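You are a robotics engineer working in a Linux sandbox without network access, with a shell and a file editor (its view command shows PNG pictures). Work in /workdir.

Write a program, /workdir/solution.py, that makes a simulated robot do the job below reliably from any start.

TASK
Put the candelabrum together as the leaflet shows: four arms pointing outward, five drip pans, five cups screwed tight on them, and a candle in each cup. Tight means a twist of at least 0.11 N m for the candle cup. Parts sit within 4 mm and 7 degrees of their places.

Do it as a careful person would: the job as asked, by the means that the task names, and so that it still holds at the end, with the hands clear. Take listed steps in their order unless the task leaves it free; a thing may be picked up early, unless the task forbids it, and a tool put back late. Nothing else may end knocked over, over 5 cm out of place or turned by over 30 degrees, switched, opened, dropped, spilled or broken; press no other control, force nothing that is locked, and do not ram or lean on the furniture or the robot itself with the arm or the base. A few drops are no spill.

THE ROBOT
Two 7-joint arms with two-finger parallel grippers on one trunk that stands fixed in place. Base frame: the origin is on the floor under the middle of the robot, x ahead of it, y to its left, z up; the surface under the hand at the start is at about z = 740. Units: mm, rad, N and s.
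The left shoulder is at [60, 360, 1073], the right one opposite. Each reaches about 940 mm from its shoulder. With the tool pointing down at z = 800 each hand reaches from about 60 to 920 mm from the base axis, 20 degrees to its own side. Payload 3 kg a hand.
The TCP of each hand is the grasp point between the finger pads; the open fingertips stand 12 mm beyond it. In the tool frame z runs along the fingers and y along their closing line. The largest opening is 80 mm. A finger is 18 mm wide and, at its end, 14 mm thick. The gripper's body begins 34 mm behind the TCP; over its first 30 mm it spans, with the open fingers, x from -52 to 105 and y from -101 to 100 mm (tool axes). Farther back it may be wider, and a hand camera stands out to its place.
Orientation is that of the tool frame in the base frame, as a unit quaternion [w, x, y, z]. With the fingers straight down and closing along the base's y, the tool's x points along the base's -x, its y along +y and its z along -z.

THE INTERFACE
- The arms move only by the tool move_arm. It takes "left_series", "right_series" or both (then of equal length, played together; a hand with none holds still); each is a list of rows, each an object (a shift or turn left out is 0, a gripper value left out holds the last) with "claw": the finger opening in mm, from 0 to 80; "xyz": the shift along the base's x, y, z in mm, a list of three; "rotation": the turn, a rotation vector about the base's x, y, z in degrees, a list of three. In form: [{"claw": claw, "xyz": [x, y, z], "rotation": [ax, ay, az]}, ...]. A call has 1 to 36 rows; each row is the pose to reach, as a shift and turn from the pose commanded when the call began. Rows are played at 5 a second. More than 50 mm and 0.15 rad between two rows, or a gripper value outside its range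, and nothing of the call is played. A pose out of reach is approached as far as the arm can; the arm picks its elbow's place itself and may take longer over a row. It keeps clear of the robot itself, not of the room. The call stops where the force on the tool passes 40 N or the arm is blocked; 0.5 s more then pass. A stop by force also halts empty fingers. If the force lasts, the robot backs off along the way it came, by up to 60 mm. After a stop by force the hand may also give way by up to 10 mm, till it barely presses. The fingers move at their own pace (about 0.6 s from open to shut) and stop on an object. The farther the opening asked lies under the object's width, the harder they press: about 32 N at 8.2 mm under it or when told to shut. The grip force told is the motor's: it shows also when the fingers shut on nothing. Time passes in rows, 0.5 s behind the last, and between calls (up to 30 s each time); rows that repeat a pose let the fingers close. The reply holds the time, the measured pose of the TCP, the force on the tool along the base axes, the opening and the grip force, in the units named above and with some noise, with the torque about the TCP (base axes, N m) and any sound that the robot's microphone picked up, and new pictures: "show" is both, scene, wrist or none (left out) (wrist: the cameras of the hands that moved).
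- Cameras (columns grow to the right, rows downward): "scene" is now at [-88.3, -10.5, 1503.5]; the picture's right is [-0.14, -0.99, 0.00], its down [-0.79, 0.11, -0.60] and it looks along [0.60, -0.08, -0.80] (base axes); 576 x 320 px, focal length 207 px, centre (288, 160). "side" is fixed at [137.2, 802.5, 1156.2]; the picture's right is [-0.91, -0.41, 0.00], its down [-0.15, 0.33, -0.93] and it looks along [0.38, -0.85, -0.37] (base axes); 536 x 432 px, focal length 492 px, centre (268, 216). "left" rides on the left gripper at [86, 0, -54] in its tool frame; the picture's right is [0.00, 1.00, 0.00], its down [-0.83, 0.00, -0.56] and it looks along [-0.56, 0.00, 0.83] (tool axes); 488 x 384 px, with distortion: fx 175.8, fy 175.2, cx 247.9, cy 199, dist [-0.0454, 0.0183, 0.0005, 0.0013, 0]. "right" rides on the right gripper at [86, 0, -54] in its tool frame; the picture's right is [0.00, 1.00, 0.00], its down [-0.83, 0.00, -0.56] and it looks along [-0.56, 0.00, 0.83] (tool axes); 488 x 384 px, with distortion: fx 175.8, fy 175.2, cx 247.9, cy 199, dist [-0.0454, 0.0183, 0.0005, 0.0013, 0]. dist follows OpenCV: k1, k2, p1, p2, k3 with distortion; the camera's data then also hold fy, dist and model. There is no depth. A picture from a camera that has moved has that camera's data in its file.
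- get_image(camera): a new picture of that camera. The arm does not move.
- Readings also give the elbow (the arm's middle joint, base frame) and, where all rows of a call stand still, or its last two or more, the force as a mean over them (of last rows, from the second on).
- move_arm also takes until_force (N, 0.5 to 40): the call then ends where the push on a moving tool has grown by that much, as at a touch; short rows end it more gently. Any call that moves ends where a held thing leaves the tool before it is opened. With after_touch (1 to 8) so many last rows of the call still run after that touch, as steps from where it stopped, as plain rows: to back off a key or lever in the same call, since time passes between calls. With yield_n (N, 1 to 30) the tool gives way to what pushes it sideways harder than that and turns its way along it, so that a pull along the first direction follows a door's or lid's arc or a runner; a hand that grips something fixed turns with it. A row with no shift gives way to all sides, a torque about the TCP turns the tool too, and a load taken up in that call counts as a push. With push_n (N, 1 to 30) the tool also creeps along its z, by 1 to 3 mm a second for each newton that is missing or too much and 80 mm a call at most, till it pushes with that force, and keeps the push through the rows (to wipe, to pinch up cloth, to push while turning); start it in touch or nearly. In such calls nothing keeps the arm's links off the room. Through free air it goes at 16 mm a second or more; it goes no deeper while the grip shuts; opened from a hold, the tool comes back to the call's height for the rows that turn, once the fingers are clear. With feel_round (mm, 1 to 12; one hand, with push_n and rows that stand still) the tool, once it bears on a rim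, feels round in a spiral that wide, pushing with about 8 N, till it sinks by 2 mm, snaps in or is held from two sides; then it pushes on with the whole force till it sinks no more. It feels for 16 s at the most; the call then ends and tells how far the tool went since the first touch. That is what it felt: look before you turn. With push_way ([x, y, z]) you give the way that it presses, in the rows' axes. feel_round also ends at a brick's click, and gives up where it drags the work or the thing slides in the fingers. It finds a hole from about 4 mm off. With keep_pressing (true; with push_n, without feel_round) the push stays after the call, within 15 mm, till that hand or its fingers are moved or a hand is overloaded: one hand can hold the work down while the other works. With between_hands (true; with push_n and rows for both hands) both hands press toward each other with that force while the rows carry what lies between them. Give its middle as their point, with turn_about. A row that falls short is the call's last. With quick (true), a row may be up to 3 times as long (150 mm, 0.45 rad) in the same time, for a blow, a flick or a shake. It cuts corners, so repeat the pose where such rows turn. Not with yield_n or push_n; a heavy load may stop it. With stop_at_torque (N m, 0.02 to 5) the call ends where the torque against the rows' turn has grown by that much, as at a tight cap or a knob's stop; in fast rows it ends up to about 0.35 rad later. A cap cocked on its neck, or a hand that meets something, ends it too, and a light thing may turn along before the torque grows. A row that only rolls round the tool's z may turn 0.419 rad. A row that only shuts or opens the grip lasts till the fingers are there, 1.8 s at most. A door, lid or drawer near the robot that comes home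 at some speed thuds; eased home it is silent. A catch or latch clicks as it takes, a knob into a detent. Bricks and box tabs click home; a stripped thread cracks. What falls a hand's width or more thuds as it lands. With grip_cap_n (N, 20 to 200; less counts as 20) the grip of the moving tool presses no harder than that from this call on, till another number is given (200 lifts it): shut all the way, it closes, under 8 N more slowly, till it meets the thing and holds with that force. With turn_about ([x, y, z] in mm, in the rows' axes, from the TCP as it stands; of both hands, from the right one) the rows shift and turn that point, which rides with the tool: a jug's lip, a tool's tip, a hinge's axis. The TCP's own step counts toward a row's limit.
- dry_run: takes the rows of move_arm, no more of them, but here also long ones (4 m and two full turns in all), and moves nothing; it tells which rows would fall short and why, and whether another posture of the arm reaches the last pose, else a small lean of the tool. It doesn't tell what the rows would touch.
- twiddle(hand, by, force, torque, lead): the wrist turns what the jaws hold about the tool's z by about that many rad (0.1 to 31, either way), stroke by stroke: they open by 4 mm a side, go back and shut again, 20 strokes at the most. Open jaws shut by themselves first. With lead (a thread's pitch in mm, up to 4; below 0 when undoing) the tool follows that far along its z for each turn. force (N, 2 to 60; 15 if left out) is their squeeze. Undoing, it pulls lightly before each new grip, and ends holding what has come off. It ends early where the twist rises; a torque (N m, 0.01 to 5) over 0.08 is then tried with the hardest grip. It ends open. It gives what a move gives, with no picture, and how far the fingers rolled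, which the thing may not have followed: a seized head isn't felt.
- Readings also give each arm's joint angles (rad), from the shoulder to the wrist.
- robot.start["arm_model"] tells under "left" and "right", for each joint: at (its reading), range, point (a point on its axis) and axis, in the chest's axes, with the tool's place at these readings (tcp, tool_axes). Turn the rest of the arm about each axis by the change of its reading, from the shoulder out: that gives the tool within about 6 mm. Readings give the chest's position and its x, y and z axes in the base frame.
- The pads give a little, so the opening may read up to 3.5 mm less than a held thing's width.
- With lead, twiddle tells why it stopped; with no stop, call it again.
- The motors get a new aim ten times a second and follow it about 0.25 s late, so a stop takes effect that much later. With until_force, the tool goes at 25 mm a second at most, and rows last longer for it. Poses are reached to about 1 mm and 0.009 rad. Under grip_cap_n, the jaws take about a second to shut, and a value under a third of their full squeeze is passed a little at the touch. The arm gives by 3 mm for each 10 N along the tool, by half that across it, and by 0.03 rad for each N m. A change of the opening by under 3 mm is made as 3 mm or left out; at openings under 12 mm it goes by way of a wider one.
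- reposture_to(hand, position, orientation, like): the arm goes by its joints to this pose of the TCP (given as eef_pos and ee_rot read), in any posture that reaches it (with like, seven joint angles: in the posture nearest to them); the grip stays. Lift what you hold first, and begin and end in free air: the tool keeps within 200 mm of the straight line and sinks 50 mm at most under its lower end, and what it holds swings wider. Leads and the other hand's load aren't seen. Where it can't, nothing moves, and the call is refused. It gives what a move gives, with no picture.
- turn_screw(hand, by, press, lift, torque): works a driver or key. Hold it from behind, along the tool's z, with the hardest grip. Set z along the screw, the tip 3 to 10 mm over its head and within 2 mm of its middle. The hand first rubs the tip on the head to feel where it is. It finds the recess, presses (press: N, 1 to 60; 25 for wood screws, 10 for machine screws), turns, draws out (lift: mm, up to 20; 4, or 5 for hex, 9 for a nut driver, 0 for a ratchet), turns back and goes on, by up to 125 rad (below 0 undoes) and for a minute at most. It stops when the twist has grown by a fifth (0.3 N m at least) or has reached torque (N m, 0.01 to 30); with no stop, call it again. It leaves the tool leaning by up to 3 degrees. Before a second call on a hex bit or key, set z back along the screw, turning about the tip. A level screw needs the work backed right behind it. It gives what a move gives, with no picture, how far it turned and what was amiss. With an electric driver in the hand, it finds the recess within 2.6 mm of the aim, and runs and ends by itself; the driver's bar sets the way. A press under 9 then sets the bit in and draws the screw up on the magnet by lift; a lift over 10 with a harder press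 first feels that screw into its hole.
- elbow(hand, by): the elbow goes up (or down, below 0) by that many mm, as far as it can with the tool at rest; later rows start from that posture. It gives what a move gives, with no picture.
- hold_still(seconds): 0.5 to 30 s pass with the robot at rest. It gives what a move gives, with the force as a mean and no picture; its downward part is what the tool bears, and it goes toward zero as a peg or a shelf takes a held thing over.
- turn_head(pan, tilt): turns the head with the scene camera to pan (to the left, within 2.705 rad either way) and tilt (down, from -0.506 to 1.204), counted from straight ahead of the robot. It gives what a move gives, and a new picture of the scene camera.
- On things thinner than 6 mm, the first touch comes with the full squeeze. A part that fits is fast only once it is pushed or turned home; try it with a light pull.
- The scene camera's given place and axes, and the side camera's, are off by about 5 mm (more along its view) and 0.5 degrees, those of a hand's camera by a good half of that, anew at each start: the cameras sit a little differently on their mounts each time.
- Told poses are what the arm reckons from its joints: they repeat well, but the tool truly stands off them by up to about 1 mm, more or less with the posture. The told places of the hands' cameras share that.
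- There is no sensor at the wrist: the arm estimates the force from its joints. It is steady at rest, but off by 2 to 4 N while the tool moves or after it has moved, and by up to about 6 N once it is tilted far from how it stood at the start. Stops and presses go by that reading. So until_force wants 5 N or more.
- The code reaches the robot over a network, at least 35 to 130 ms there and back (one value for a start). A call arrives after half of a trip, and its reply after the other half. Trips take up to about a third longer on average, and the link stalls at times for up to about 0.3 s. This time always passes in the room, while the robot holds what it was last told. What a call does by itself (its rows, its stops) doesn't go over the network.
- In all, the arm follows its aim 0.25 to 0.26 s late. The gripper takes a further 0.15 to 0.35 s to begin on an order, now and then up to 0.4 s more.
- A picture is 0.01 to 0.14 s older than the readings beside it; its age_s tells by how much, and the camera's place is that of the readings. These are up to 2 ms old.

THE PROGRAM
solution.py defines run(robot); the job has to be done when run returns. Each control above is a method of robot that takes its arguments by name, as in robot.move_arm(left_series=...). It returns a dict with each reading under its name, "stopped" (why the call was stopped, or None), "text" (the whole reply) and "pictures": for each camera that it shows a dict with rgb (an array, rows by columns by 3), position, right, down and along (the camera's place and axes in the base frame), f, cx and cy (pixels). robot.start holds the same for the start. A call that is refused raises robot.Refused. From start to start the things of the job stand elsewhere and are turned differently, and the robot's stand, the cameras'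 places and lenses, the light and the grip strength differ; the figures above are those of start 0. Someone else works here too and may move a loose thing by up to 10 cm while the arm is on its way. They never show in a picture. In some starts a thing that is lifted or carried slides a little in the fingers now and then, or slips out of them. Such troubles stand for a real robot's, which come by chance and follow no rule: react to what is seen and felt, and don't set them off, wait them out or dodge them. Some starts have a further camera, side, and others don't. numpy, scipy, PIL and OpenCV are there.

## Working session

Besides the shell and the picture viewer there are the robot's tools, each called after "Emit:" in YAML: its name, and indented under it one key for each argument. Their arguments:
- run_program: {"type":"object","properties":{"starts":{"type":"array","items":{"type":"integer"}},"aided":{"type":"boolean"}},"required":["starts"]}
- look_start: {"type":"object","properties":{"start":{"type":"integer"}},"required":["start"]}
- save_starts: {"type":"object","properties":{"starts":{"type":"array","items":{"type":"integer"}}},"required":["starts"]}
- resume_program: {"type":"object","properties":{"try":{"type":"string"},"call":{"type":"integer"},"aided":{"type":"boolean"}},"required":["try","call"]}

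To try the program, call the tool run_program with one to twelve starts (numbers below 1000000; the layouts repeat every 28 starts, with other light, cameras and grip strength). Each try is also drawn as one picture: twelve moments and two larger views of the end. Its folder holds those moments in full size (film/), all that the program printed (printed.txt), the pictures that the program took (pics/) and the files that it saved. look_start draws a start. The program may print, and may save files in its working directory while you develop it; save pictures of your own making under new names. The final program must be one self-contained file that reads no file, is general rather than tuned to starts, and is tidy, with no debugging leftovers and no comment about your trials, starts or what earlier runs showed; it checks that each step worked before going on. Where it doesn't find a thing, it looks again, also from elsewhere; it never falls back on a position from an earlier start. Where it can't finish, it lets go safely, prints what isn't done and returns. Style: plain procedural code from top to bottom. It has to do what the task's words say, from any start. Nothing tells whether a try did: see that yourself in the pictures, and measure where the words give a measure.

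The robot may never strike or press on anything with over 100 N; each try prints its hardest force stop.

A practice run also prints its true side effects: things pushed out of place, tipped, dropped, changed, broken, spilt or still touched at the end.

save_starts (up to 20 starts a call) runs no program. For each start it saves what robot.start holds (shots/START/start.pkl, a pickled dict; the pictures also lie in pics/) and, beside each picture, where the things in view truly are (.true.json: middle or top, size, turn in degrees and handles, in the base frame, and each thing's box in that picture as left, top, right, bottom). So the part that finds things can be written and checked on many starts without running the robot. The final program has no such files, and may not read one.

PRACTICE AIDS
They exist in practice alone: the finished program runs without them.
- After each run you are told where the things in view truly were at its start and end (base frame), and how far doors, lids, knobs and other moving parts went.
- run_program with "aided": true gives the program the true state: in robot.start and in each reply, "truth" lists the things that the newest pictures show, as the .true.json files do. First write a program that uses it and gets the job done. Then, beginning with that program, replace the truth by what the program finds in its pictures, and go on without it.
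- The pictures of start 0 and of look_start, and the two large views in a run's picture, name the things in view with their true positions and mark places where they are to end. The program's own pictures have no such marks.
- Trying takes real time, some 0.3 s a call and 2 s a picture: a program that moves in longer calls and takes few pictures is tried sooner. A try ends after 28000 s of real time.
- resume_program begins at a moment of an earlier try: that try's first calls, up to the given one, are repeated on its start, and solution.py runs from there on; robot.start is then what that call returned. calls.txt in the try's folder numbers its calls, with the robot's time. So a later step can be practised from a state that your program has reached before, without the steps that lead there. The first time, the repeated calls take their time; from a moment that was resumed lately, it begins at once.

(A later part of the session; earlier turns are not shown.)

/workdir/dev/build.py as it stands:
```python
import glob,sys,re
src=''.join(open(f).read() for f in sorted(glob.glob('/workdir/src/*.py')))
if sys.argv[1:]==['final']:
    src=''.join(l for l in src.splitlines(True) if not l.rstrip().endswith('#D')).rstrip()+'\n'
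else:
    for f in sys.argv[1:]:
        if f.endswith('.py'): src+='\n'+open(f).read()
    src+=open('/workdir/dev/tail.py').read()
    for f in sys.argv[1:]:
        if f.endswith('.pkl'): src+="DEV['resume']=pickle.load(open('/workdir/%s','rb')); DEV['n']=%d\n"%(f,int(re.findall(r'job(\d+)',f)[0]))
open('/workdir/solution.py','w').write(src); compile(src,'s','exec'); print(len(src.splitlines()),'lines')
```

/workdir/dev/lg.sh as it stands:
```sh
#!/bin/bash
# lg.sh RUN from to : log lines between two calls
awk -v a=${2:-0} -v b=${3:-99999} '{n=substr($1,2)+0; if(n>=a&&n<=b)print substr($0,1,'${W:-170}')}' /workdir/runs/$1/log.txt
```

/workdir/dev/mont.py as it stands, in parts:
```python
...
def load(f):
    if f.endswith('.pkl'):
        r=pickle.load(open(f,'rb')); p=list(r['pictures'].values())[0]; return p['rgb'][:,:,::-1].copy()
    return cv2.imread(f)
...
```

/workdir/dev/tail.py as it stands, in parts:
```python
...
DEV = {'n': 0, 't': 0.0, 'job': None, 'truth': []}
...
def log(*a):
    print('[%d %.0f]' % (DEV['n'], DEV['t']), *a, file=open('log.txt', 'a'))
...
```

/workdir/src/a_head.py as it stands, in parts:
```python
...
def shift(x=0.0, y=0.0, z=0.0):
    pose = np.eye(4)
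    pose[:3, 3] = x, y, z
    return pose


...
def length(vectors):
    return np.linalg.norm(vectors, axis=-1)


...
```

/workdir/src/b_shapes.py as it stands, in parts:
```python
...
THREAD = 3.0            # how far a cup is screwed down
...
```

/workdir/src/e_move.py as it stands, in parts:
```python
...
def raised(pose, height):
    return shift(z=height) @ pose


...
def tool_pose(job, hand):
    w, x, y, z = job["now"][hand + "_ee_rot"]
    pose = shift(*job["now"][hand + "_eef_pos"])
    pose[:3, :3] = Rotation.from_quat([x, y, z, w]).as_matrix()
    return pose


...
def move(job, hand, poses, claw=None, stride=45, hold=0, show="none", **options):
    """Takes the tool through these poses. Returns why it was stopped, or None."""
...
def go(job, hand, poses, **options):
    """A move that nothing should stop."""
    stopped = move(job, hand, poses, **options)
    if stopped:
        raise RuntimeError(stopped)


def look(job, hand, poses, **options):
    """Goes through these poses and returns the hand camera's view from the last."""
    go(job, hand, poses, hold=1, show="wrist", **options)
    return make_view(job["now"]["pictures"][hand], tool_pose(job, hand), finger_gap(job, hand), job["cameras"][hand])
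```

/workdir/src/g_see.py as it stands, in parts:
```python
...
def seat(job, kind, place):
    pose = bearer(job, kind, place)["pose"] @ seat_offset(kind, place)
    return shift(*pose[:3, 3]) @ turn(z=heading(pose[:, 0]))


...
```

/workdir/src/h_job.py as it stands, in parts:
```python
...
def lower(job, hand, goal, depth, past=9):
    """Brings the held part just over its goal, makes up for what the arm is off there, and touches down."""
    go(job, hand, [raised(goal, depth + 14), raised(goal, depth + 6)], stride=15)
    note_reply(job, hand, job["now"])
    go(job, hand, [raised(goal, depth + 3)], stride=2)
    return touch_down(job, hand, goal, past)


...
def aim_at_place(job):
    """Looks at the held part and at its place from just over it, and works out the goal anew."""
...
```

```bash
cd /workdir && W=190 dev/lg.sh 020_start20 255 330; cat dev/pv.py; ls runs/020_start20 | grep -E "^v(2[6-9]|3[0-2])"
```

```text
[257 746]    held pan gap 46.9 met 0.67 by [ 0.13  0.02 -0.03] [-0.22 -0.29 -0.03] ERR [-0.2  0.2  0.9]
[258 751]    held pan gap 46.9 met 0.65 by [ 0.18 -0.14  0.28] [ 0.01 -0.05 -0.02] ERR [0.5 0.4 0.3]
[258 751]    mounted arm 0 (611.4 -137.0 802.1 yaw 46.5 sl 1.1) met 0.64 shown 0.58 col 0.96 by [ 0.93 -0.73  0.14] ERR [ 1.3 -0.3  0.3]
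[258 751]    goal (670.3 -73.3 849.7 yaw -165 tilt -12 lean 0) target (672.3 -72.6 834.3 yaw 46.5 sl 0.0)
[261 757]    lowered [ 1.03 -0.18  0.24] [-1.5, 1.1, 1.8] True
[264 760]    mounted pan 0 (672.7 -72.9 834.8 yaw 46.5 sl 1.1) met 0.79 shown 1.00 col 1.00 by [ 0.35 -0.29  0.46] ERR [-0.2  0.2  0.8]
[267 766] PLAN pan(593.1 210.6 740.5 yaw 0.0 sl 0.0) m0.75 c0.83 left (593.6 209.0 755.6 yaw -75 tilt -12 lean 0) -> 4 (593.8 -150.7 877.1 yaw -170 tilt -12 lean 0) cost 2.6
[269 774]    refresh pan(592.9 210.8 740.6 yaw 0.0 sl 0.0) m0.40 c0.42 by [-0.25  0.15  0.07] GONE 
[269 774]    refresh cup(613.1 105.1 746.6 yaw 0.0 sl 0.1) m0.75 c0.94 by [-0.14  0.52  0.01]  
[269 774]    refresh pan(518.0 81.4 746.2 yaw -0.0 sl 0.5) m0.66 c0.81 by [-0.32 -0.31  0.08]  ERR [ 0.1 -0.5  0.2]
[269 774] TROUBLE the pan isn't where it was
[271 779] REVIEW pan
[274 792]    mounted foot None (595.4 -150.2 740.0 yaw 44.9 sl 0.0) met 0.69 shown 0.75 col 1.00 by [-0.08  0.17 -0.03] 
[274 792]    mounted arm 0 (610.3 -135.8 802.3 yaw 45.0 sl 1.1) met 0.58 shown 0.68 col 0.94 by [-0.97  0.93  0.29] ERR [ 1.1 -0.   0.4]
[274 792]    mounted arm 1 (580.5 -135.1 801.8 yaw 135.0 sl 1.1) met 0.66 shown 0.70 col 0.97 by [-0.06  0.07 -0.15] ERR [-0.3 -0.3 -0. ]
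[274 792]    mounted arm 2 (580.7 -165.0 802.2 yaw -135.3 sl 1.1) met 0.65 shown 0.93 col 1.00 by [ 0.2  -0.29  0.21] ERR [0.7 0.4 0.3]
[274 792]    mounted arm 3 (610.3 -164.8 802.2 yaw -45.2 sl 1.1) met 0.60 shown 0.93 col 0.97 by [ 0.05 -0.    0.15] ERR [0.  0.2 0.3]
[274 792]    mounted pan 0 (673.2 -73.1 834.4 yaw 45.0 sl 1.1) met 0.65 shown 0.99 col 0.96 by [-0.18  0.41  0.07] ERR [ 0.3 -0.   0.4]
[274 792]    mounted pan 1 (518.5 -72.7 834.1 yaw 135.0 sl 1.1) met 0.72 shown 0.99 col 0.92 by [ 0.21 -0.68 -0.25] ERR [ 0.4 -0.7  0.1]
[274 792]    mounted pan 2 (520.3 -228.0 834.3 yaw -135.3 sl 1.1) met 0.17 shown 0.99 col 0.19 by [ 2.57 -0.63 -0.03] 
[274 792]    mounted pan 3 (661.6 -223.4 834.5 yaw -45.2 sl 1.1) met 0.17 shown 0.99 col 0.08 by [-11.15   4.31   0.15] 
[274 792]    mounted pan 4 (595.6 -147.2 862.2 yaw 44.9 sl 0.0) met 0.25 shown 1.00 col 0.09 by [0.17 3.09 0.16] 
[277 805]    repostured right [-0.394, -0.552, 0.003, 2.641, 0.0, 1.049, -0.387] (399.9 -500.1 1059.9 yaw -0 tilt 0 lean -0)
[277 805] SEARCH {'pan': 1} [array([593.15, 210.64, 746.54])]
[280 818]    found pan(667.0 217.6 740.2 yaw 0.0 sl 0.0) m0.88 c0.99
[283 839]    repostured left [-0.394, -0.548, 0.002, 2.637, 0.003, 1.056, -0.393] (400.0 500.4 1059.8 yaw 0 tilt -0 lean -0)
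[285 839] PLAN pan(667.0 217.6 740.2 yaw 0.0 sl 0.0) m0.88 c0.99 left (667.0 215.8 755.6 yaw -90 tilt -12 lean 0) -> 4 (593.6 -150.1 877.4 yaw 175 tilt -12 lean 0) cost 2.6
[287 846]    refresh pan(666.5 217.7 740.5 yaw 0.0 sl 0.0) m0.76 c0.96 by [-0.48  0.1   0.36]  ERR [-0.5 -0.3  0.5]
[287 846]    refresh pan(682.6 63.4 740.4 yaw 0.0 sl 0.0) m0.62 c0.70 by [-0.3  -0.04  0.08]  ERR [-0.4 -0.6  0.4]
[287 846]    refresh cup(613.1 105.0 746.6 yaw 0.0 sl 0.1) m0.72 c0.93 by [-0.01 -0.05  0.01]  
[292 855]    held pan gap 48.5 met 0.62 by [-0.18 -0.05 -0.26] [-0.21 -0.07 -0.  ] ERR [-0.4  0.4  0.7]
[293 861]    held pan gap 48.1 met 0.68 by [ 0.23 -0.18  0.4 ] [0.04 0.08 0.01] ERR [ 0.7 -0.3  0.5]
[293 861]    mounted foot None (595.2 -150.1 739.9 yaw 44.7 sl 0.0) met 0.77 shown 0.74 col 1.00 by [-0.2   0.2  -0.14] 
[293 861]    goal (593.0 -150.1 878.0 yaw 175 tilt -12 lean 0) target (595.2 -150.1 862.0 yaw 44.7 sl 0.0)
[296 867]    lowered [ 0.15 -0.14  0.22] [-0.7, 1.0, -0.8] True
[299 871]    mounted pan 4 (595.2 -150.4 862.1 yaw 44.7 sl 0.0) met 0.78 shown 1.00 col 1.00 by [ 0.02 -0.3   0.12] ERR [ 0.2 -0.4  0.1]
[303 878] PLAN pan(518.0 81.4 746.2 yaw -0.0 sl 0.5) m0.66 c0.81 right (517.3 81.9 757.1 yaw 150 tilt -12 lean 0) -> 3 (673.2 -227.6 845.2 yaw 5 tilt -12 lean -1) cost 8.2
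[305 888]    refresh pan(518.1 82.1 746.2 yaw -0.0 sl 0.5) m0.73 c0.96 by [ 0.06  0.67 -0.01]  ERR [0.1 0.2 0.2]
[305 888]    refresh cup(612.9 104.8 746.1 yaw 0.0 sl 0.1) m0.76 c0.95 by [-0.14 -0.27 -0.57]  
[307 891] TROUBLE the hand met something on its way down to the pan
[308 893] REVIEW pan
[312 910]    mounted foot None (595.5 -150.3 739.7 yaw 45.0 sl 0.0) met 0.70 shown 0.69 col 0.99 by [ 0.27 -0.28 -0.28] 
[312 910]    mounted arm 0 (609.7 -135.3 802.4 yaw 44.2 sl 1.1) met 0.58 shown 0.68 col 0.95 by [-0.6   0.58  0.35] ERR [1.  0.  0.5]
[312 910]    mounted arm 1 (580.5 -135.2 801.9 yaw 134.8 sl 1.1) met 0.62 shown 0.64 col 0.96 by [-0.07 -0.03 -0.13] ERR [-0.3 -0.3 -0. ]
[312 910]    mounted arm 2 (580.9 -165.1 802.1 yaw -135.5 sl 1.1) met 0.64 shown 0.93 col 0.99 by [ 0.08 -0.04  0.11] ERR [0.8 0.3 0.2]
[312 910]    mounted arm 3 (610.5 -164.6 802.2 yaw -45.5 sl 1.1) met 0.62 shown 0.93 col 1.00 by [0.12 0.27 0.16] ERR [0.1 0.3 0.3]
[312 910]    mounted pan 0 (673.2 -73.1 834.3 yaw 44.2 sl 1.1) met 0.65 shown 1.00 col 0.96 by [-0.28  0.38  0.  ] ERR [0.3 0.  0.3]
[312 910]    mounted pan 1 (518.4 -72.9 834.0 yaw 134.8 sl 1.1) met 0.71 shown 0.99 col 0.93 by [-0.28 -0.18 -0.29] ERR [ 0.3 -0.8  0. ]
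[312 910]    mounted pan 4 (595.5 -150.5 862.0 yaw 45.0 sl 0.0) met 0.66 shown 1.00 col 0.99 by [-0.01  0.13 -0.05] ERR [ 0.5 -0.5 -0. ]
[312 910]    mounted pan 2 (515.5 -218.6 843.3 yaw -135.5 sl 1.1) met 0.21 shown 1.00 col 0.29 by [-2.19  8.75  8.97] 
[312 910]    mounted pan 3 (661.8 -223.1 834.4 yaw -45.5 sl 1.1) met 0.17 shown 0.99 col 0.07 by [-10.82   4.7    0.08] 
[312 910] SEARCH {'pan': 1} [array([518.2 ,  82.19, 752.22])]
[317 934]    found pan(517.7 81.8 745.6 yaw -0.0 sl 1.0) m0.83 c0.98
[320 955]    repostured left [-0.394, -0.552, 0.003, 2.641, 0.002, 1.049, -0.393] (399.9 499.9 1060.0 yaw -0 tilt 0 lean 0)
[322 955] PLAN pan(517.7 81.8 745.6 yaw -0.0 sl 1.0) m0.83 c0.98 right (517.0 82.4 756.5 yaw 150 tilt -12 lean 0) -> 3 (673.5 -227.7 845.2 yaw 5 tilt -12 lean -1) cost 8.2
[324 965]    refresh pan(518.1 82.1 745.9 yaw -0.0 sl 1.0) m0.71 c0.96 by [0.43 0.27 0.28]  ERR [ 0.2  0.2 -0.1]
[324 965]    refresh cup(613.1 104.7 745.9 yaw 0.0 sl 0.1) m0.76 c0.94 by [ 0.14 -0.06 -0.18]  
[326 968] TROUBLE the hand met something on its way down to the pan
[327 970] REVIEW pan
import sys,pickle,cv2,numpy as np
d=sys.argv[1]; ims=[]
for n in sys.argv[2:]:
    if '/' in n: d=n; continue
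    r=pickle.load(open(f'{d}/v{int(n):03d}.pkl','rb')); p=list(r['pictures'].values())[0]
    im=np.clip(p['rgb'][...,::-1]*1.15,0,255).astype(np.uint8)[:320].copy(); cv2.putText(im,n,(3,14),0,0.5,(255,255,255),1); ims.append(im)
c=min(3,len(ims))
while len(ims)%c: ims.append(ims[0]*0)
cv2.imwrite('view/a.png',np.vstack([np.hstack(ims[i:i+c]) for i in range(0,len(ims),c)]))
v264.pkl
v268.pkl
v269.pkl
v272.pkl
v273.pkl
v274.pkl
v278.pkl
v279.pkl
v280.pkl
v286.pkl
v287.pkl
v292.pkl
v293.pkl
v299.pkl
v304.pkl
v305.pkl
v310.pkl
v311.pkl
v312.pkl
v315.pkl
v316.pkl
v317.pkl
v323.pkl
v324.pkl
v329.pkl
```

```bash
cd /workdir && W=190 dev/lg.sh 020_start3 491 503;  W=190 dev/lg.sh 020_start3 599 626; grep -h "lowered" runs/020_start3/log.txt | sed -n 1,60p | cut -c1-90 | tail -n 32
```

```text
[491 1620] PLAN cup(597.9 78.0 751.5 yaw 15.3 sl 84.0) m0.68 c0.94 right (619.0 83.7 757.8 yaw 15 tilt 0 lean 0) -> 3 (573.5 -181.8 858.7 yaw 114 tilt 84 lean 0) cost 5.1
[493 1625]    refresh cup(597.7 77.8 751.9 yaw 14.8 sl 84.1) m0.68 c0.94 by [-0.18 -0.15  0.39]  
[498 1632]    held cup gap 28.2 met 0.78 by [ 0.25  0.02 -0.21] [-0.11 -0.26  0.46] 
[500 1645]    held cup gap 28.2 met 0.74 by [ 0.1  -0.05  0.2 ] [0.02 0.02 0.  ] 
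[500 1645]    mounted pan 3 (572.1 -178.6 833.8 yaw -45.6 sl 1.1) met 0.39 shown 0.71 col 0.21 by [ 0.26 -0.47 -0.55] ERR [-0.8 -0.7 -0.2]
[500 1645] TROUBLE the place for the cup isn't where it was
[502 1647]   set down (613.2 91.1 758.7 yaw 105 tilt -0 lean -0) slant 84
[599 1999] PLAN cup(652.2 -350.2 751.5 yaw 131.2 sl 83.5) m0.58 c0.91 right (638.5 -333.1 758.0 yaw -51 tilt 0 lean 0) -> 3 (574.7 -180.6 858.8 yaw -46 tilt -84 lean 0) cost 6.4
[602 2016]    refresh cup(652.2 -350.6 751.2 yaw 129.6 sl 82.0) m0.75 c0.95 by [ 0.02 -0.47 -0.3 ]  
[602 2016]    refresh candle(554.3 -460.7 744.8 yaw 0.0 sl 0.0) m0.84 c0.94 by [-0.28 -0.23  0.  ]  ERR [-0.7  0.3 -0.2]
[607 2023]    held cup gap 28.2 met 0.79 by [ 0.52 -0.1  -0.84] [ 0.06 -0.82 -0.21] 
[608 2029]    held cup gap 28.2 met 0.83 by [0.04 0.12 0.1 ] [ 0.25 -0.22  0.14] 
[608 2029]    mounted pan 3 (572.7 -178.7 834.3 yaw -45.5 sl 1.1) met 0.89 shown 0.07 col 1.00 by [ 0.87 -0.93 -0.01] ERR [-0.2 -0.8  0.3]
[608 2029]    goal (574.5 -180.4 858.4 yaw -46 tilt -83 lean -0) target (571.9 -177.8 836.3 yaw -45.5 sl 0.0)
[611 2033]    off aim right [0.99 0.01 1.6 ] [0.24 0.16 0.39] (574.5 -180.4 858.7 yaw 131.6 sl 96.8)
[611 2033]    lowered [ 0.98 -0.04 -1.1 ] [1.2, -2.1, 3.7] False
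[612 2035]    off aim right [0.79 0.01 1.48] [0.12 0.16 0.23] (574.7 -180.4 859.0 yaw 131.8 sl 96.8)
[614 2037]    mounted cup 3 (572.7 -178.3 839.5 yaw -45.5 sl 1.1) met 0.83 shown 0.97 col 1.00 by [ 0.81 -0.49  3.18] 
[614 2037] TIGHTEN 3
[615 2044]    mounted cup 3 (572.4 -177.3 839.4 yaw -45.5 sl 1.1) met 0.82 shown 0.97 col 1.00 by [-0.25  1.    3.05] 
[618 2110]    twiddle right 17 0.2 17.0 7 [-0.64 -1.03 -0.2 ] 179.7 44.6
[620 2137]    STOP twiddle the twist at the wrist rose to the torque asked for
[620 2137]    twiddle right 6 0.2 1.99 4 [-0.14 -0.23  1.2 ] 179.1 44.5
[622 2150]    STOP twiddle the twist at the wrist rose to the torque asked for
[622 2150]    twiddle right 3 0.2 0.035 2 [-0.44 -0.63  0.7 ] 179.0 42.6
[624 2153]    mounted cup 3 (571.9 -177.6 836.8 yaw -45.5 sl 1.1) met 0.83 shown 0.95 col 1.00 by [-0.58 -0.36  0.46] 
[626 2153] PLAN cup(388.1 -375.5 740.3 yaw 0.0 sl 0.0) m0.83 c0.89 right (388.1 -375.5 766.3 yaw -60 tilt 0 lean 0) -> 1 (418.1 -22.0 862.3 yaw 95 tilt 0 lean -0) cost 6.4
[42 153]    lowered [-0.06  0.38 -0.47] [-0.7, -0.1, 0.5] True
[148 557]    lowered [-0.24 -0.32 -2.4 ] [0.0, -1.5, 0.2] True
[167 607]    lowered [ 0.61 -1.01 -3.25] [-1.7, -0.4, -0.7] True
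[185 647]    lowered [0.14 0.09 0.06] [-1.7, -0.7, -0.7] True
[224 762]    lowered [ 0.37 -0.09  0.45] [-1.2, -0.7, -1.3] True
[241 798]    lowered [ 0.28 -0.07  0.69] [-1.6, -0.1, 2.4] True
[257 827]    lowered [0.43 0.3  0.34] [-0.5, 0.7, 1.8] True
[281 889]    lowered [0.33 0.63 0.25] [-1.4, 1.8, 0.5] True
[298 922]    lowered [ 1.21 -0.29 -0.23] [-1.6, -1.1, 0.7] True
[339 1044]    lowered [ 0.64  0.42 -0.15] [0.3, 0.6, -0.6] True
[355 1071]    lowered [ 1.25 -0.06 -0.13] [-1.1, 0.0, 1.7] True
[371 1099]    lowered [ 0.57  0.36 -0.02] [-1.6, -1.4, 0.9] True
[391 1148]    lowered [0.46 0.67 0.65] [-1.7, 0.2, 0.6] True
[417 1294]    lowered [-0.51 -0.03 -2.62] [0.4, -0.9, 1.3] False
[423 1304]    lowered [-0.49  0.09  0.64] [-0.8, -1.5, 2.3] True
[486 1616]    lowered [ 0.23 -0.29 -1.75] [0.5, 0.6, -1.2] True
[506 1669]    lowered [-0.02  1.03 -0.92] [0.3, 0.2, 0.5] True
[555 1823]    lowered [-0.02  0.96 -0.96] [-0.1, -0.4, -1.1] True
[611 2033]    lowered [ 0.98 -0.04 -1.1 ] [1.2, -2.1, 3.7] False
[638 2184]    lowered [-0.74  0.9   0.18] [1.3, 1.6, 2.1] True
[683 2436]    lowered [-0.1   0.39 -0.59] [1.1, 0.8, 1.0] True
[696 2491]    lowered [-0.46 -0.06 -2.35] [0.3, -0.6, 0.6] True
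[786 2781]    lowered [-0.   -0.57  0.29] [-1.1, 0.8, 1.4] True
[803 2814]    lowered [-0.09 -0.62  1.13] [0.9, 0.7, -0.2] True
[834 2981]    lowered [1.18 0.26 0.75] [0.0, 0.9, 1.3] True
[851 3011]    lowered [0.07 0.54 1.02] [1.4, 0.4, 1.6] True
[868 3042]    lowered [0.09 0.49 1.04] [-0.8, 1.4, 2.4] True
[904 3139]    lowered [-0.4  -0.01  1.4 ] [-0.2, 1.5, 1.5] True
[921 3170]    lowered [-0.31  0.51  1.19] [0.5, -1.2, 1.2] True
```

```bash
cd /workdir && python3 dev/pv.py runs/020_start20 304 305 316 runs/020_start3 500 548 608
```

```text
(no output)
```

View /workdir/view/a.png

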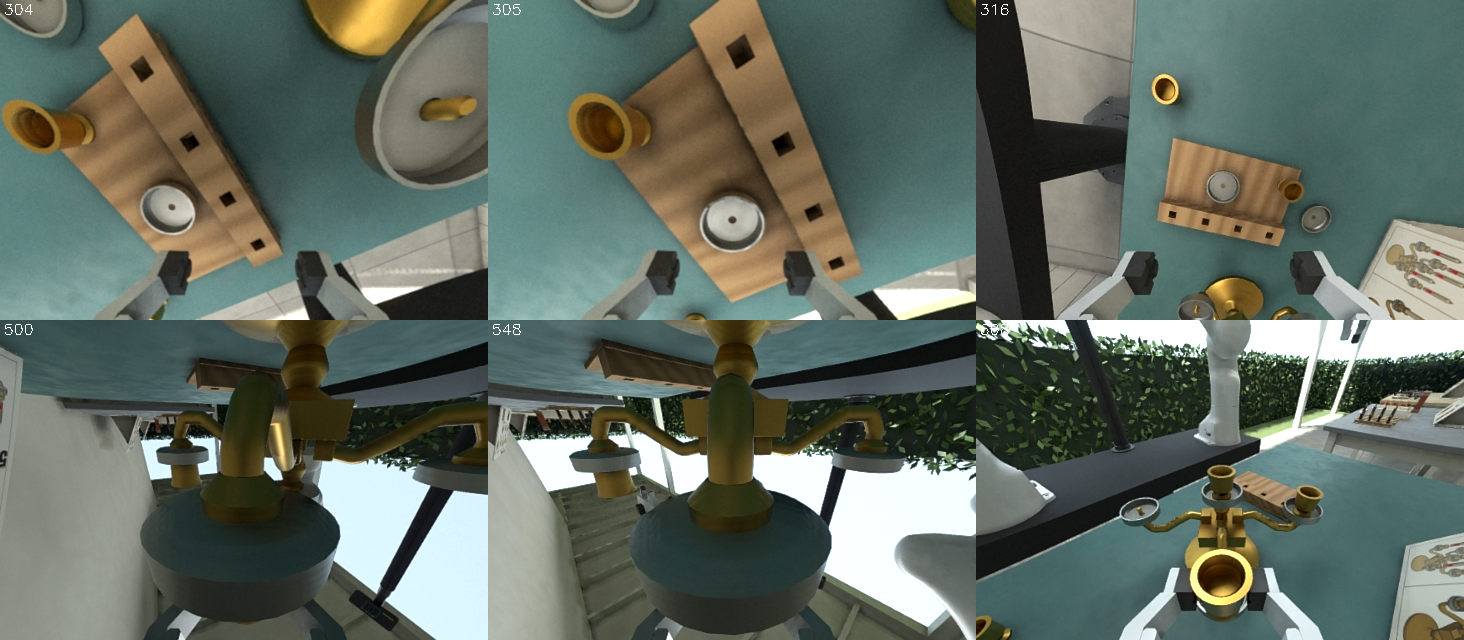

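```bash
cd /workdir && for d in runs/01[3-6]_* runs/020_*; do [ -f $d/log.txt ] && grep -B1 -A8 "OTHER STUD" $d/log.txt | grep -E "lowered|TROUBLE" | head -3 | cut -c1-90 | tr '\n' '|' && echo " $d"; done; W=170 dev/lg.sh 020_start10 396 420
```

```text
 runs/013_start0
 runs/013_start2
 runs/013_start3
 runs/014_start3
 runs/014_start4
 runs/015_start5
 runs/015_start6
 runs/015_start7
 runs/016_start0
 runs/016_start1
 runs/016_start3
 runs/016_start4
 runs/020_start1
[408 1248]    lowered [-0.37  0.24 -2.3 ] [-0.1, -2.2, 0.7] False|[414 1260]    lowered [ 0.17 -0.45  8.6 ] [-0.8, -2.1, -0.2] True|[416 1262]    lowered [0.27 0.35 7.9 ] [-2.1, -1.5, 0.1] True| runs/020_start10
[738 2604]    lowered [-0.22 -0.16 -2.22] [0.4, 2.2, 0.0] False|[744 2615]    lowered [-0.03  0.12  0.48] [0.1, 0.9, 0.3] True| runs/020_start20
[557 1888]    lowered [ 0.14  0.17 -2.26] [-0.3, 1.5, -1.1] False|[558 1890] TROUBLE the cup's stud can't be reached with this grip|[564 1904]    lowered [0.18 0.18 0.74] [-0.7, -0.2, -0.3] True| runs/020_start22
[351 1118]    lowered [ 0.12  0.51 -2.36] [0.6, 1.7, 0.7] False|[357 1127]    lowered [-0.64 -0.56  0.79] [0.1, 1.3, 1.0] True| runs/020_start23
[738 2234]    lowered [ 0.13 -0.15 -2.39] [-0.9, -0.5, 2.9] False|[744 2244]    lowered [-0.41  0.54  0.01] [-0.4, 0.1, 3.4] True| runs/020_start25
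 runs/020_start26
[417 1294]    lowered [-0.51 -0.03 -2.62] [0.4, -0.9, 1.3] False|[423 1304]    lowered [-0.49  0.09  0.64] [-0.8, -1.5, 2.3] True| runs/020_start3
[399 1290]    lowered [-0.73 -0.26 -2.64] [0.2, 0.5, -1.6] False|[405 1301]    lowered [-0.41  0.28  6.37] [0.1, -0.1, -0.5] True|[407 1303]    lowered [0.79 0.28 6.97] [0.2, 0.3, -0.4] True| runs/020_start5
 runs/020_start7
[396 1218] PLAN cup(411.2 22.9 740.4 yaw 0.0 sl 0.0) m0.74 c0.92 left (411.2 22.9 766.4 yaw -165 tilt 0 lean 0) -> 1 (517.5 -21.1 862.3 yaw -50 tilt 0 lean -0) cost 3.0
[399 1229]    refresh cup(410.1 21.5 740.4 yaw 0.0 sl 0.0) m0.84 c0.94 by [-1.09 -1.44 -0.02]  ERR [ 0.1 -0.5  0.4]
[404 1236]    held cup gap 27.5 met 0.83 by [ 0.56 -0.29 -0.15] [-0.02 -0.2   0.06] ERR [ 0.6 -0.   0.3]
[405 1244]    held cup gap 27.5 met 0.76 by [0.39 0.28 0.02] [ 0.1  -0.04  0.11] ERR [-0.4 -0.6  0.5]
[405 1244]    mounted pan 1 (517.5 -22.6 835.2 yaw 134.5 sl 1.1) met 0.63 shown 0.99 col 1.00 by [-0.03 -1.46  0.91] ERR [-0.6 -0.5  1.2]
[405 1244]    goal (518.2 -23.5 862.5 yaw -50 tilt -0 lean 0) target (517.4 -22.6 836.3 yaw 134.5 sl 0.0)
[408 1248]    lowered [-0.37  0.24 -2.3 ] [-0.1, -2.2, 0.7] False
[408 1248]    OTHER STUD -2.2989907936199643
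[411 1256]    held cup gap 27.5 met 0.75 by [-0.27 -0.17 -0.6 ] [-0.05 -0.06  0.08] ERR [-0.3 -0.   1.4]
[411 1256]    mounted pan 4 (595.1 -101.1 862.6 yaw 45.3 sl 0.0) met 0.54 shown 1.00 col 0.98 by [ 0.93 -1.68  0.62] ERR [ 0.1 -1.1  0.6]
[411 1256]    goal (594.7 -102.1 889.6 yaw -120 tilt -1 lean 0) target (595.1 -101.1 864.0 yaw 45.3 sl 0.0)
[414 1260]    lowered [ 0.17 -0.45  8.6 ] [-0.8, -2.1, -0.2] True
[416 1262]    lowered [0.27 0.35 7.9 ] [-2.1, -1.5, 0.1] True
[418 1265]    lowered [-0.33  0.75  1.7 ] [-1.6, -0.7, 0.6] True
```

```bash
cd /workdir && W=170 dev/lg.sh 020_start10 418 445 | grep -v "mounted arm"; ls runs/020_start10 | grep -E "^v4[0-3]" | tr '\n' ' '; python3 - <<'E'
import pickle
for n in (405,411,421):
    try: r=pickle.load(open(f'/workdir/runs/020_start10/v{n}.pkl','rb'))
    except Exception as e: print(e); continue
    print(n, r['left_eef_pos'], [(t['name'],t['centre']) for t in r['truth'] if 'pan' in t['name'] or 'cup' in t['name']])
E
python3 dev/pv.py runs/020_start10 405 411 421
```

```text
[418 1265]    lowered [-0.33  0.75  1.7 ] [-1.6, -0.7, 0.6] True
[421 1268]    mounted cup 4 (595.1 -100.7 868.1 yaw 45.3 sl 0.0) met 0.82 shown 0.98 col 1.00 by [0.01 0.46 4.12] ERR [ 0.1 -0.7  1.1]
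[422 1273] TIGHTEN 4
[423 1277]    mounted cup 4 (594.8 -100.3 867.9 yaw 45.3 sl 0.0) met 0.78 shown 0.98 col 0.99 by [-0.27  0.4   3.86] ERR [-0.2 -0.3  0.9]
[426 1344]    twiddle right 17 0.2 17.0 7 [-0.2   0.78 -2.9 ] 179.3 44.4
[428 1369]    STOP twiddle the twist at the wrist rose to the torque asked for
[428 1369]    twiddle right 6 0.2 1.92 3 [ 0.5   0.28 -0.4 ] 179.7 42.7
[430 1383]    STOP twiddle the twist at the wrist rose to the torque asked for
[430 1383]    twiddle right 3 0.2 0.384 2 [0.3  0.98 0.  ] 179.8 44.7
[432 1386]    mounted cup 4 (594.7 -100.0 864.9 yaw 45.3 sl 0.0) met 0.82 shown 0.97 col 1.00 by [-0.11  0.31  0.95] ERR [-0.3  0.   0.9]
[434 1386] PLAN cup(774.7 -132.6 741.3 yaw 0.0 sl 0.0) m0.71 c0.88 right (774.7 -132.6 767.3 yaw -15 tilt 0 lean 0) -> 2 (517.3 -175.3 862.3 yaw 49 tilt 0 lean -0) cost 4
[436 1393]    refresh cup(774.2 -132.2 740.5 yaw 0.0 sl 0.0) m0.78 c0.96 by [-0.49  0.4  -0.83]  
[441 1400]    held cup gap 27.5 met 0.77 by [-0.07 -0.23 -0.24] [-0.17  0.11  0.  ] 
[442 1406]    held cup gap 27.5 met 0.74 by [-0.16  0.06  0.07] [-0.01 -0.01  0.07] 
[442 1406]    mounted pan 2 (517.5 -176.4 834.4 yaw -135.7 sl 1.1) met 0.65 shown 0.98 col 1.00 by [ 0.2  -1.18  0.13] ERR [-0.6  0.5  0.4]
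[442 1406]    goal (517.4 -176.2 862.4 yaw 49 tilt -0 lean -0) target (517.5 -176.4 836.3 yaw -135.7 sl 0.0)
[445 1410]    lowered [-0.39 -0.78  1.05] [0.7, 1.1, 1.4] True
v404.pkl v405.pkl v411.pkl v421.pkl v423.pkl v432.pkl v435.pkl v436.pkl 405 [533.3, -40.5, 897.7] [('drip pan', [672.0, -23.0, 840.0]), ('drip pan', [518.0, -22.0, 840.0]), ('drip pan', [518.0, -177.0, 840.0]), ('drip pan', [595.0, -100.0, 868.0]), ('drip pan', [672.0, -177.0, 840.0]), ('candle cup', [533.0, -39.0, 887.0]), ('candle cup', [765.0, -471.0, 756.0])]
411 [581.4, -121.9, 925.0] [('drip pan', [672.0, -23.0, 840.0]), ('drip pan', [582.0, -120.0, 895.0]), ('drip pan', [518.0, -177.0, 840.0]), ('drip pan', [595.0, -100.0, 868.0]), ('drip pan', [672.0, -177.0, 840.0]), ('candle cup', [582.0, -121.0, 914.0]), ('candle cup', [765.0, -471.0, 756.0])]
421 [594.5, -101.4, 944.4] [('drip pan', [672.0, -23.0, 840.0]), ('drip pan', [572.0, -184.0, 746.0]), ('drip pan', [518.0, -177.0, 840.0]), ('drip pan', [595.0, -100.0, 868.0]), ('drip pan', [672.0, -177.0, 840.0]), ('candle cup', [595.0, -100.0, 883.0]), ('candle cup', [765.0, -471.0, 756.0])]
```

View /workdir/view/a.png

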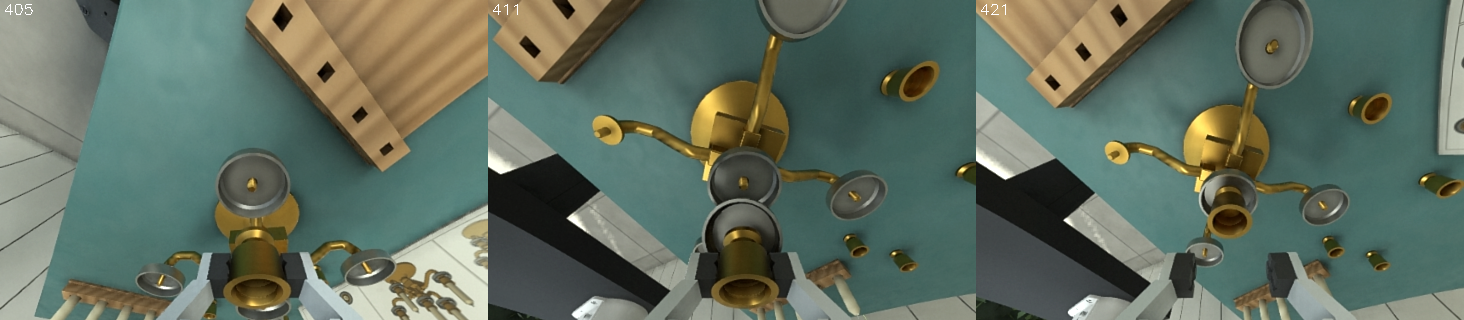

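```bash
cd /workdir && ls runs/020_start10 | grep -E "^job(38|39|40)"; cat > dev/x_probe.py <<'E'
def find_thread(job):
    load = job["load"]; hand = load["hand"]
    def state(tag):
        look(job, hand, [job["aim"][hand]])
        p = tool_pose(job, hand)[:3, 3]
        L = [(t['name'][:4], (np.array(t['centre']) - target).round(0).tolist()) for t in DEV['truth'] if ('pan' in t['name'] or 'cup' in t['name']) and length((np.array(t['centre']) - p)[:2]) < 40]
        log('   STATE', tag, L)
        return any(n == 'drip' and c[2] > 8 for n, c in L)
    aim_at_place(job)
    target = seat(job, "cup", load["place"])[:3, 3]
    goal = raised(load["goal"], THREAD)
    rnd = np.random.default_rng(1)
    for i in range(36):
        past = (2.7, 1.5, 4.5)[i % 3]
        g = shift(*rnd.normal(size=2) * 0.3, 0) @ goal
        left = lower(job, hand, g, 7, past)
        go(job, hand, [raised(job["aim"][hand], 25)], stride=4)
        if state('past %.1f left %.1f' % (past, left)):
            job["robot"].hold_still(seconds=5); state('after 5 s')
            for h in (16, 12, 9):
                move(job, hand, [raised(goal, h)], stride=2, until_force=7); state('at %d' % h)
            for d in (2, 4, 7):
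                move(job, hand, [shift(d, 0, 0) @ raised(goal, 9)], stride=2, until_force=7); state('wiped %d' % d)
            go(job, hand, [raised(job["aim"][hand], 16)], stride=4)
            state('lifted')
    raise SystemExit
E
python3 dev/build.py dev/x_probe.py runs/020_start10/job394.pkl
```

```text
job389.pkl
job392.pkl
1780 lines
```

```bash
cd /workdir && sed -i 's/    raise SystemExit/    raise KeyError("end")/' dev/x_probe.py && python3 dev/build.py dev/x_probe.py runs/020_start10/job392.pkl
```

```text
1780 lines
```

Emit:
resume_program:
  try: "020_start10"
  call: 392
  aided: true

```text
start 10: the program crashed; ended at 1526 s after 224 calls; force stops 0; side effects: candle cup is still touched; picture: runs/021_start10/film.png
truly, at the start (base frame, mm): candelabrum arm middle [463.0, -41.0, 761.0], turned 166.0 degrees; candelabrum arm middle [449.0, 101.0, 766.0], turned -8.0 degrees; candelabrum arm middle [531.0, -297.0, 761.0], turned 39.0 degrees; candelabrum arm middle [708.0, 15.0, 761.0], turned 80.0 degrees; drip pan middle [426.0, 283.0, 746.0], turned -60.0 degrees; short candle middle [432.0, -508.0, 790.0], turned -76.0 degrees; drip pan middle [542.0, 375.0, 746.0], turned -9.0 degrees; short candle middle [483.0, -495.0, 790.0], turned -76.0 degrees; drip pan middle [725.0, 134.0, 746.0], turned -11.0 degrees; short candle middle [535.0, -482.0, 790.0], turned -76.0 degrees; drip pan middle [634.0, 276.0, 746.0], turned 151.0 degrees; short candle middle [586.0, -470.0, 790.0], turned -76.0 degrees; drip pan middle [536.0, 269.0, 746.0], turned 42.0 degrees; short candle middle [638.0, -457.0, 790.0], turned -76.0 degrees; candle cup middle [410.0, 22.0, 756.0], turned 128.0 degrees; candle cup middle [765.0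, -471.0, 756.0], turned -136.0 degrees
truly, at the end (base frame, mm): candelabrum arm middle [643.0, -148.0, 824.0], turned -45.0 degrees; candelabrum arm middle [547.0, -148.0, 824.0], turned -135.0 degrees; candelabrum arm middle [643.0, -53.0, 824.0], turned 45.0 degrees; candelabrum arm middle [548.0, -52.0, 824.0], turned 135.0 degrees; drip pan middle [672.0, -23.0, 840.0], turned -136.0 degrees; short candle middle [432.0, -508.0, 790.0], turned -76.0 degrees; drip pan middle [518.0, -23.0, 840.0], turned -39.0 degrees; short candle middle [483.0, -495.0, 790.0], turned -76.0 degrees; drip pan middle [518.0, -177.0, 840.0], turned -106.0 degrees; short candle middle [535.0, -482.0, 790.0], turned -76.0 degrees; drip pan middle [595.0, -100.0, 868.0], turned 16.0 degrees; short candle middle [586.0, -470.0, 790.0], turned -76.0 degrees; drip pan middle [672.0, -177.0, 840.0], turned 119.0 degrees; short candle middle [638.0, -457.0, 790.0], turned -76.0 degrees; candle cup middle [518.0, -22.0, 877.0], turned -122.0 degrees; candle cup middle [765.0, -471.0, 756.0], turned -136.0 degrees
Traceback (most recent call last):
  File "solution.py", line 1778, in run
    try: _run(Proxy(robot))
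         ~~~~^^^^^^^^^^^^^^
  File "solution.py", line 1692, in run
    mishap = work(job)
  File "solution.py", line 1675, in work
    if not next_step(job):
           ~~~~~~~~~^^^^^
  File "solution.py", line 1650, in next_step
    move_part(job, kind)
    ~~~~~~~~~^^^^^^^^^^^
  File "solution.py", line 1615, in move_part
    (set_down if plan["place"] is None else put_in)(job)
    ~~~~~~~~~~~~~~~~~~~~~~~~~~~~~~~~~~~~~~~~~~~~~~~^^^^^
  File "solution.py", line 1518, in put_in
    (find_thread if kind == "cup" else insert)(job)
    ~~~~~~~~~~~~~~~~~~~~~~~~~~~~~~~~~~~~~~~~~~^^^^^
  File "solution.py", line 1732, in find_thread
    raise KeyError("end")
KeyError: 'end'
```

```bash
cd /workdir && grep -E "STATE|TROUB" runs/021_start10/log.txt | cut -c1-120 | sed -n '1,12p;30,60p'
```

```text
[409 1246]    STATE past 2.7 left -2.0 [('drip', [1.0, 1.0, 4.0]), ('cand', [1.0, 1.0, 41.0])]
[414 1253]    STATE past 1.5 left -0.7 [('drip', [1.0, 1.0, 4.0]), ('cand', [1.0, -0.0, 42.0])]
[419 1260]    STATE past 4.5 left -2.4 [('drip', [1.0, 1.0, 4.0]), ('cand', [1.0, 1.0, 39.0])]
[424 1266]    STATE past 2.7 left -2.0 [('drip', [1.0, 1.0, 4.0]), ('cand', [-0.0, 1.0, 40.0])]
[429 1273]    STATE past 1.5 left -1.2 [('drip', [1.0, 1.0, 4.0]), ('cand', [1.0, 1.0, 42.0])]
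[434 1280]    STATE past 4.5 left -2.1 [('drip', [1.0, -0.0, 4.0]), ('cand', [-0.0, -0.0, 41.0])]
[439 1287]    STATE past 2.7 left -2.0 [('drip', [1.0, -0.0, 4.0]), ('cand', [1.0, 1.0, 41.0])]
[444 1294]    STATE past 1.5 left -1.4 [('drip', [1.0, -0.0, 4.0]), ('cand', [-0.0, 1.0, 42.0])]
[449 1301]    STATE past 4.5 left -2.3 [('drip', [1.0, -0.0, 4.0]), ('cand', [1.0, 1.0, 39.0])]
[454 1308]    STATE past 2.7 left -2.2 [('drip', [1.0, -0.0, 4.0]), ('cand', [1.0, 1.0, 41.0])]
[459 1314]    STATE past 1.5 left -1.6 [('drip', [2.0, -0.0, 4.0]), ('cand', [1.0, 1.0, 42.0])]
[464 1321]    STATE past 4.5 left -2.3 [('drip', [1.0, -0.0, 4.0]), ('cand', [2.0, 1.0, 39.0])]
[548 1438]    STATE at 16 [('drip', [1.0, 1.0, 4.0]), ('cand', [1.0, -0.0, 34.0])]
[550 1440]    STATE at 12 [('drip', [1.0, 1.0, 4.0]), ('cand', [1.0, 1.0, 30.0])]
[552 1442]    STATE at 9 [('drip', [1.0, 1.0, 4.0]), ('cand', [1.0, 1.0, 27.0])]
[554 1444]    STATE wiped 2 [('drip', [1.0, 1.0, 4.0]), ('cand', [2.0, -0.0, 27.0])]
[556 1446]    STATE wiped 4 [('drip', [1.0, 1.0, 4.0]), ('cand', [5.0, -0.0, 28.0])]
[558 1448]    STATE wiped 7 [('drip', [1.0, 1.0, 4.0]), ('cand', [8.0, 1.0, 27.0])]
[560 1450]    STATE lifted [('drip', [1.0, 1.0, 4.0]), ('cand', [8.0, -0.0, 43.0])]
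[565 1457]    STATE past 1.5 left -1.8 [('drip', [1.0, 1.0, 27.0]), ('cand', [1.0, 1.0, 42.0])]
[567 1464]    STATE after 5 s [('drip', [-1.0, 3.0, 12.0]), ('cand', [1.0, 1.0, 42.0])]
[569 1466]    STATE at 16 [('drip', [-1.0, 3.0, 11.0]), ('cand', [1.0, -0.0, 35.0])]
[571 1468]    STATE at 12 [('drip', [-0.0, -0.0, 4.0]), ('cand', [1.0, 1.0, 30.0])]
[573 1470]    STATE at 9 [('drip', [-0.0, -0.0, 4.0]), ('cand', [-0.0, 1.0, 27.0])]
[575 1472]    STATE wiped 2 [('drip', [-0.0, -0.0, 4.0]), ('cand', [2.0, 1.0, 27.0])]
[577 1474]    STATE wiped 4 [('drip', [-0.0, -0.0, 4.0]), ('cand', [5.0, -0.0, 28.0])]
[579 1476]    STATE wiped 7 [('drip', [-0.0, -0.0, 4.0]), ('cand', [8.0, 1.0, 27.0])]
[581 1478]    STATE lifted [('drip', [-0.0, -0.0, 4.0]), ('cand', [8.0, 1.0, 44.0])]
[586 1485]    STATE past 4.5 left -2.3 [('drip', [1.0, -0.0, 4.0]), ('cand', [-0.0, 1.0, 39.0])]
[591 1492]    STATE past 2.7 left -1.8 [('drip', [1.0, -0.0, 4.0]), ('cand', [-0.0, 1.0, 41.0])]
[596 1498]    STATE past 1.5 left -1.5 [('drip', [1.0, -0.0, 4.0]), ('cand', [1.0, -0.0, 41.0])]
[601 1506]    STATE past 4.5 left -2.0 [('drip', [1.0, -0.0, 4.0]), ('cand', [1.0, 1.0, 41.0])]
[606 1512]    STATE past 2.7 left -2.2 [('drip', [1.0, -0.0, 4.0]), ('cand', [1.0, 1.0, 40.0])]
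[611 1519]    STATE past 1.5 left -2.0 [('drip', [1.0, -0.0, 4.0]), ('cand', [-0.0, 1.0, 42.0])]
[616 1526]    STATE past 4.5 left -2.1 [('drip', [1.0, -0.0, 4.0]), ('cand', [1.0, 1.0, 41.0])]
```

```bash
cd /workdir && grep -E "STATE|TROUB" runs/021_start10/log.txt | cut -c1-90 | sed -n '13,29p'; grep lowered runs/021_start10/log.txt | cut -c1-80| awk 'NR%3==2'
```

```text
[469 1328]    STATE past 2.7 left -2.2 [('drip', [1.0, -0.0, 4.0]), ('cand', [-0.0, -0.0, 
[474 1334]    STATE past 1.5 left -1.7 [('drip', [1.0, -0.0, 4.0]), ('cand', [1.0, -0.0, 4
[479 1342]    STATE past 4.5 left -2.1 [('drip', [2.0, -0.0, 4.0]), ('cand', [2.0, 1.0, 41
[484 1348]    STATE past 2.7 left 5.8 [('drip', [1.0, -0.0, 4.0]), ('cand', [2.0, -0.0, 50
[489 1355]    STATE past 1.5 left -1.9 [('drip', [1.0, -0.0, 4.0]), ('cand', [-0.0, 1.0, 4
[494 1362]    STATE past 4.5 left -2.6 [('drip', [1.0, -0.0, 4.0]), ('cand', [1.0, 1.0, 39
[499 1368]    STATE past 2.7 left -2.0 [('drip', [1.0, -0.0, 4.0]), ('cand', [1.0, 1.0, 41
[504 1375]    STATE past 1.5 left -1.5 [('drip', [1.0, -0.0, 4.0]), ('cand', [1.0, 1.0, 42
[509 1382]    STATE past 4.5 left -2.4 [('drip', [1.0, -0.0, 4.0]), ('cand', [1.0, 1.0, 39
[514 1389]    STATE past 2.7 left -1.9 [('drip', [1.0, -0.0, 4.0]), ('cand', [-0.0, -0.0, 
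[519 1395]    STATE past 1.5 left -1.0 [('drip', [1.0, -0.0, 4.0]), ('cand', [1.0, 1.0, 42
[524 1402]    STATE past 4.5 left -2.4 [('drip', [1.0, -0.0, 4.0]), ('cand', [1.0, 1.0, 39
[529 1409]    STATE past 2.7 left -2.2 [('drip', [1.0, -0.0, 4.0]), ('cand', [1.0, 1.0, 40
[534 1416]    STATE past 1.5 left -1.3 [('drip', [1.0, -0.0, 4.0]), ('cand', [1.0, -0.0, 4
[539 1423]    STATE past 4.5 left -2.6 [('drip', [1.0, -0.0, 4.0]), ('cand', [1.0, -0.0, 3
[544 1429]    STATE past 2.7 left -2.0 [('drip', [1.0, -0.0, 28.0]), ('cand', [-0.0, -0.0,
[546 1436]    STATE after 5 s [('drip', [2.0, 1.0, 6.0]), ('cand', [-0.0, -0.0, 41.0])]
[412 1250]    lowered [ 0.37  0.1  -0.73] [-0.5, -1.3, -0.6] False
[427 1270]    lowered [ 0.36 -0.08 -1.23] [0.8, -1.4, 1.6] False
[442 1291]    lowered [-0.48  0.03 -1.43] [-1.5, -0.8, 1.6] False
[457 1311]    lowered [ 0.57  0.29 -1.63] [-0.7, -0.1, 0.8] False
[472 1332]    lowered [ 0.12 -0.16 -1.73] [-0.9, -0.6, -0.5] False
[487 1352]    lowered [ 0.28 -0.   -1.93] [-0.2, -1.2, 1.6] False
[502 1372]    lowered [ 0.62  0.38 -1.53] [-0.7, -2.0, 0.6] False
[517 1392]    lowered [-0.1   0.48 -1.03] [-0.3, -0.9, -0.1] False
[532 1413]    lowered [ 0.48  0.16 -1.33] [-1.5, -0.7, 0.4] False
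[563 1454]    lowered [-0.1   0.22 -1.83] [-1.3, -1.2, -0.6] False
[594 1496]    lowered [-0.33 -0.16 -1.53] [-1.1, -1.1, 1.1] False
[609 1516]    lowered [ 0.17 -0.07 -2.03] [-1.7, -2.2, 2.7] False
```

```bash
cd /workdir && grep -n "fell short" runs/020_start25/log.txt | head -3; n=$(grep -n "fell short" runs/020_start25/log.txt | head -1 | cut -d: -f1); sed -n "$((n-12)),$((n+8))p" runs/020_start25/log.txt | cut -c1-330
```

```text
135:[240 746] TROUBLE the hand fell short of its aim
140:[243 751] TROUBLE the hand fell short of its aim
145:[246 756] TROUBLE the hand fell short of its aim
[218 667]    lowered [ 0.95  0.01 -1.14] [-0.6, 0.9, 2.7] True
[221 671]    refresh arm(460.1 -283.3 746.6 yaw 100.5 sl 86.1) m0.28 c0.35 by [ -8.29 -91.06   2.21] GONE ERR [ 5.3  4.1 -0.1]
[223 681] SEARCH {'arm': 1} [array([ 500.59, -124.07,  750.11]), array([ 476.38, -240.13,  751.03])]
[226 692]    found arm(494.5 -191.7 744.1 yaw -89.6 sl 81.4) m0.50 c0.72
[229 718]    repostured right [-0.394, -0.552, 0.003, 2.641, 0.003, 1.051, -0.393] (399.7 -499.7 1059.9 yaw 0 tilt 0 lean 0)
[231 718] PLAN arm(494.5 -191.7 744.1 yaw -89.6 sl 81.4) m0.50 c0.72 right (461.7 -279.7 756.6 yaw 0 tilt 24 lean 0) -> None (495.9 -209.7 774.5 yaw 148 tilt -57 lean 0) cost 14.0
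[233 728]    refresh arm(491.9 -191.9 745.3 yaw -90.8 sl 83.4) m0.63 c0.93 by [-2.67 -0.26  1.23]  ERR [-0.6  0.5  0.3]
[233 728]    refresh cup(494.8 -334.3 740.2 yaw -29.9 sl 0.1) m0.72 c0.93 by [ 0.15 -0.49 -0.08]  
[238 737]    held arm gap 21.1 met 0.73 by [-0.44  0.16 -0.37] [-0.16  0.24  0.29] ERR [-0.  -0.3  0.9]
[239 737]    dry 6 (495.8 -209.5 774.2 yaw 149 tilt -59 lean 0) right hand would fall short: row 2, 3, 4, 5 (row 2: joint 6, 7 at its end (1 is at the shoulder); short by 13.0 mm and 0.436 rad; another posture of the arm reaches the last pose)
[239 737]   set down (495.8 -209.5 774.2 yaw 149 tilt -59 lean 0) slant 0
[240 746]    off aim right [-13.13 -22.38  -1.5 ] [ 22.69 -15.06 -45.08] (477.8 -241.8 840.0 yaw -100.0 sl 159.1)
[240 746] TROUBLE the hand fell short of its aim
[241 747]    off aim right [ -1.3  -1.1 -33.7] [-0.09 -0.5  -0.02] (464.7 -264.2 878.5 yaw -146.0 sl 174.4)
[242 747]    dry 5 (495.8 -209.5 774.2 yaw 149 tilt -59 lean 0) right hand would fall short: row 1, 2, 3, 4 (row 1: joint 6, 7 at its end (1 is at the shoulder); short by 16.0 mm and 0.541 rad; another posture of the arm reaches the last pose)
[242 747]   set down (495.8 -209.5 774.2 yaw 149 tilt -59 lean 0) slant 0
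[243 751]    off aim right [-22.9  -38.09   1.86] [ 46.92 -13.07 -73.54] (486.1 -226.2 841.4 yaw -65.4 sl 140.2)
[243 751] TROUBLE the hand fell short of its aim
[244 752]    off aim right [ -1.4  -0.4 -33.4] [ 0.36 -0.    0.02] (463.2 -264.3 883.3 yaw -143.6 sl 174.5)
[245 752]    dry 5 (495.8 -209.5 774.2 yaw 149 tilt -59 lean 0) right hand would fall short: row 1, 2, 3, 4 (row 1: joint 6, 7 at its end (1 is at the shoulder); short by 16.0 mm and 0.524 rad; another posture of the arm reaches the last pose)
[245 752]   set down (495.8 -209.5 774.2 yaw 149 tilt -59 lean 0) slant 0
```

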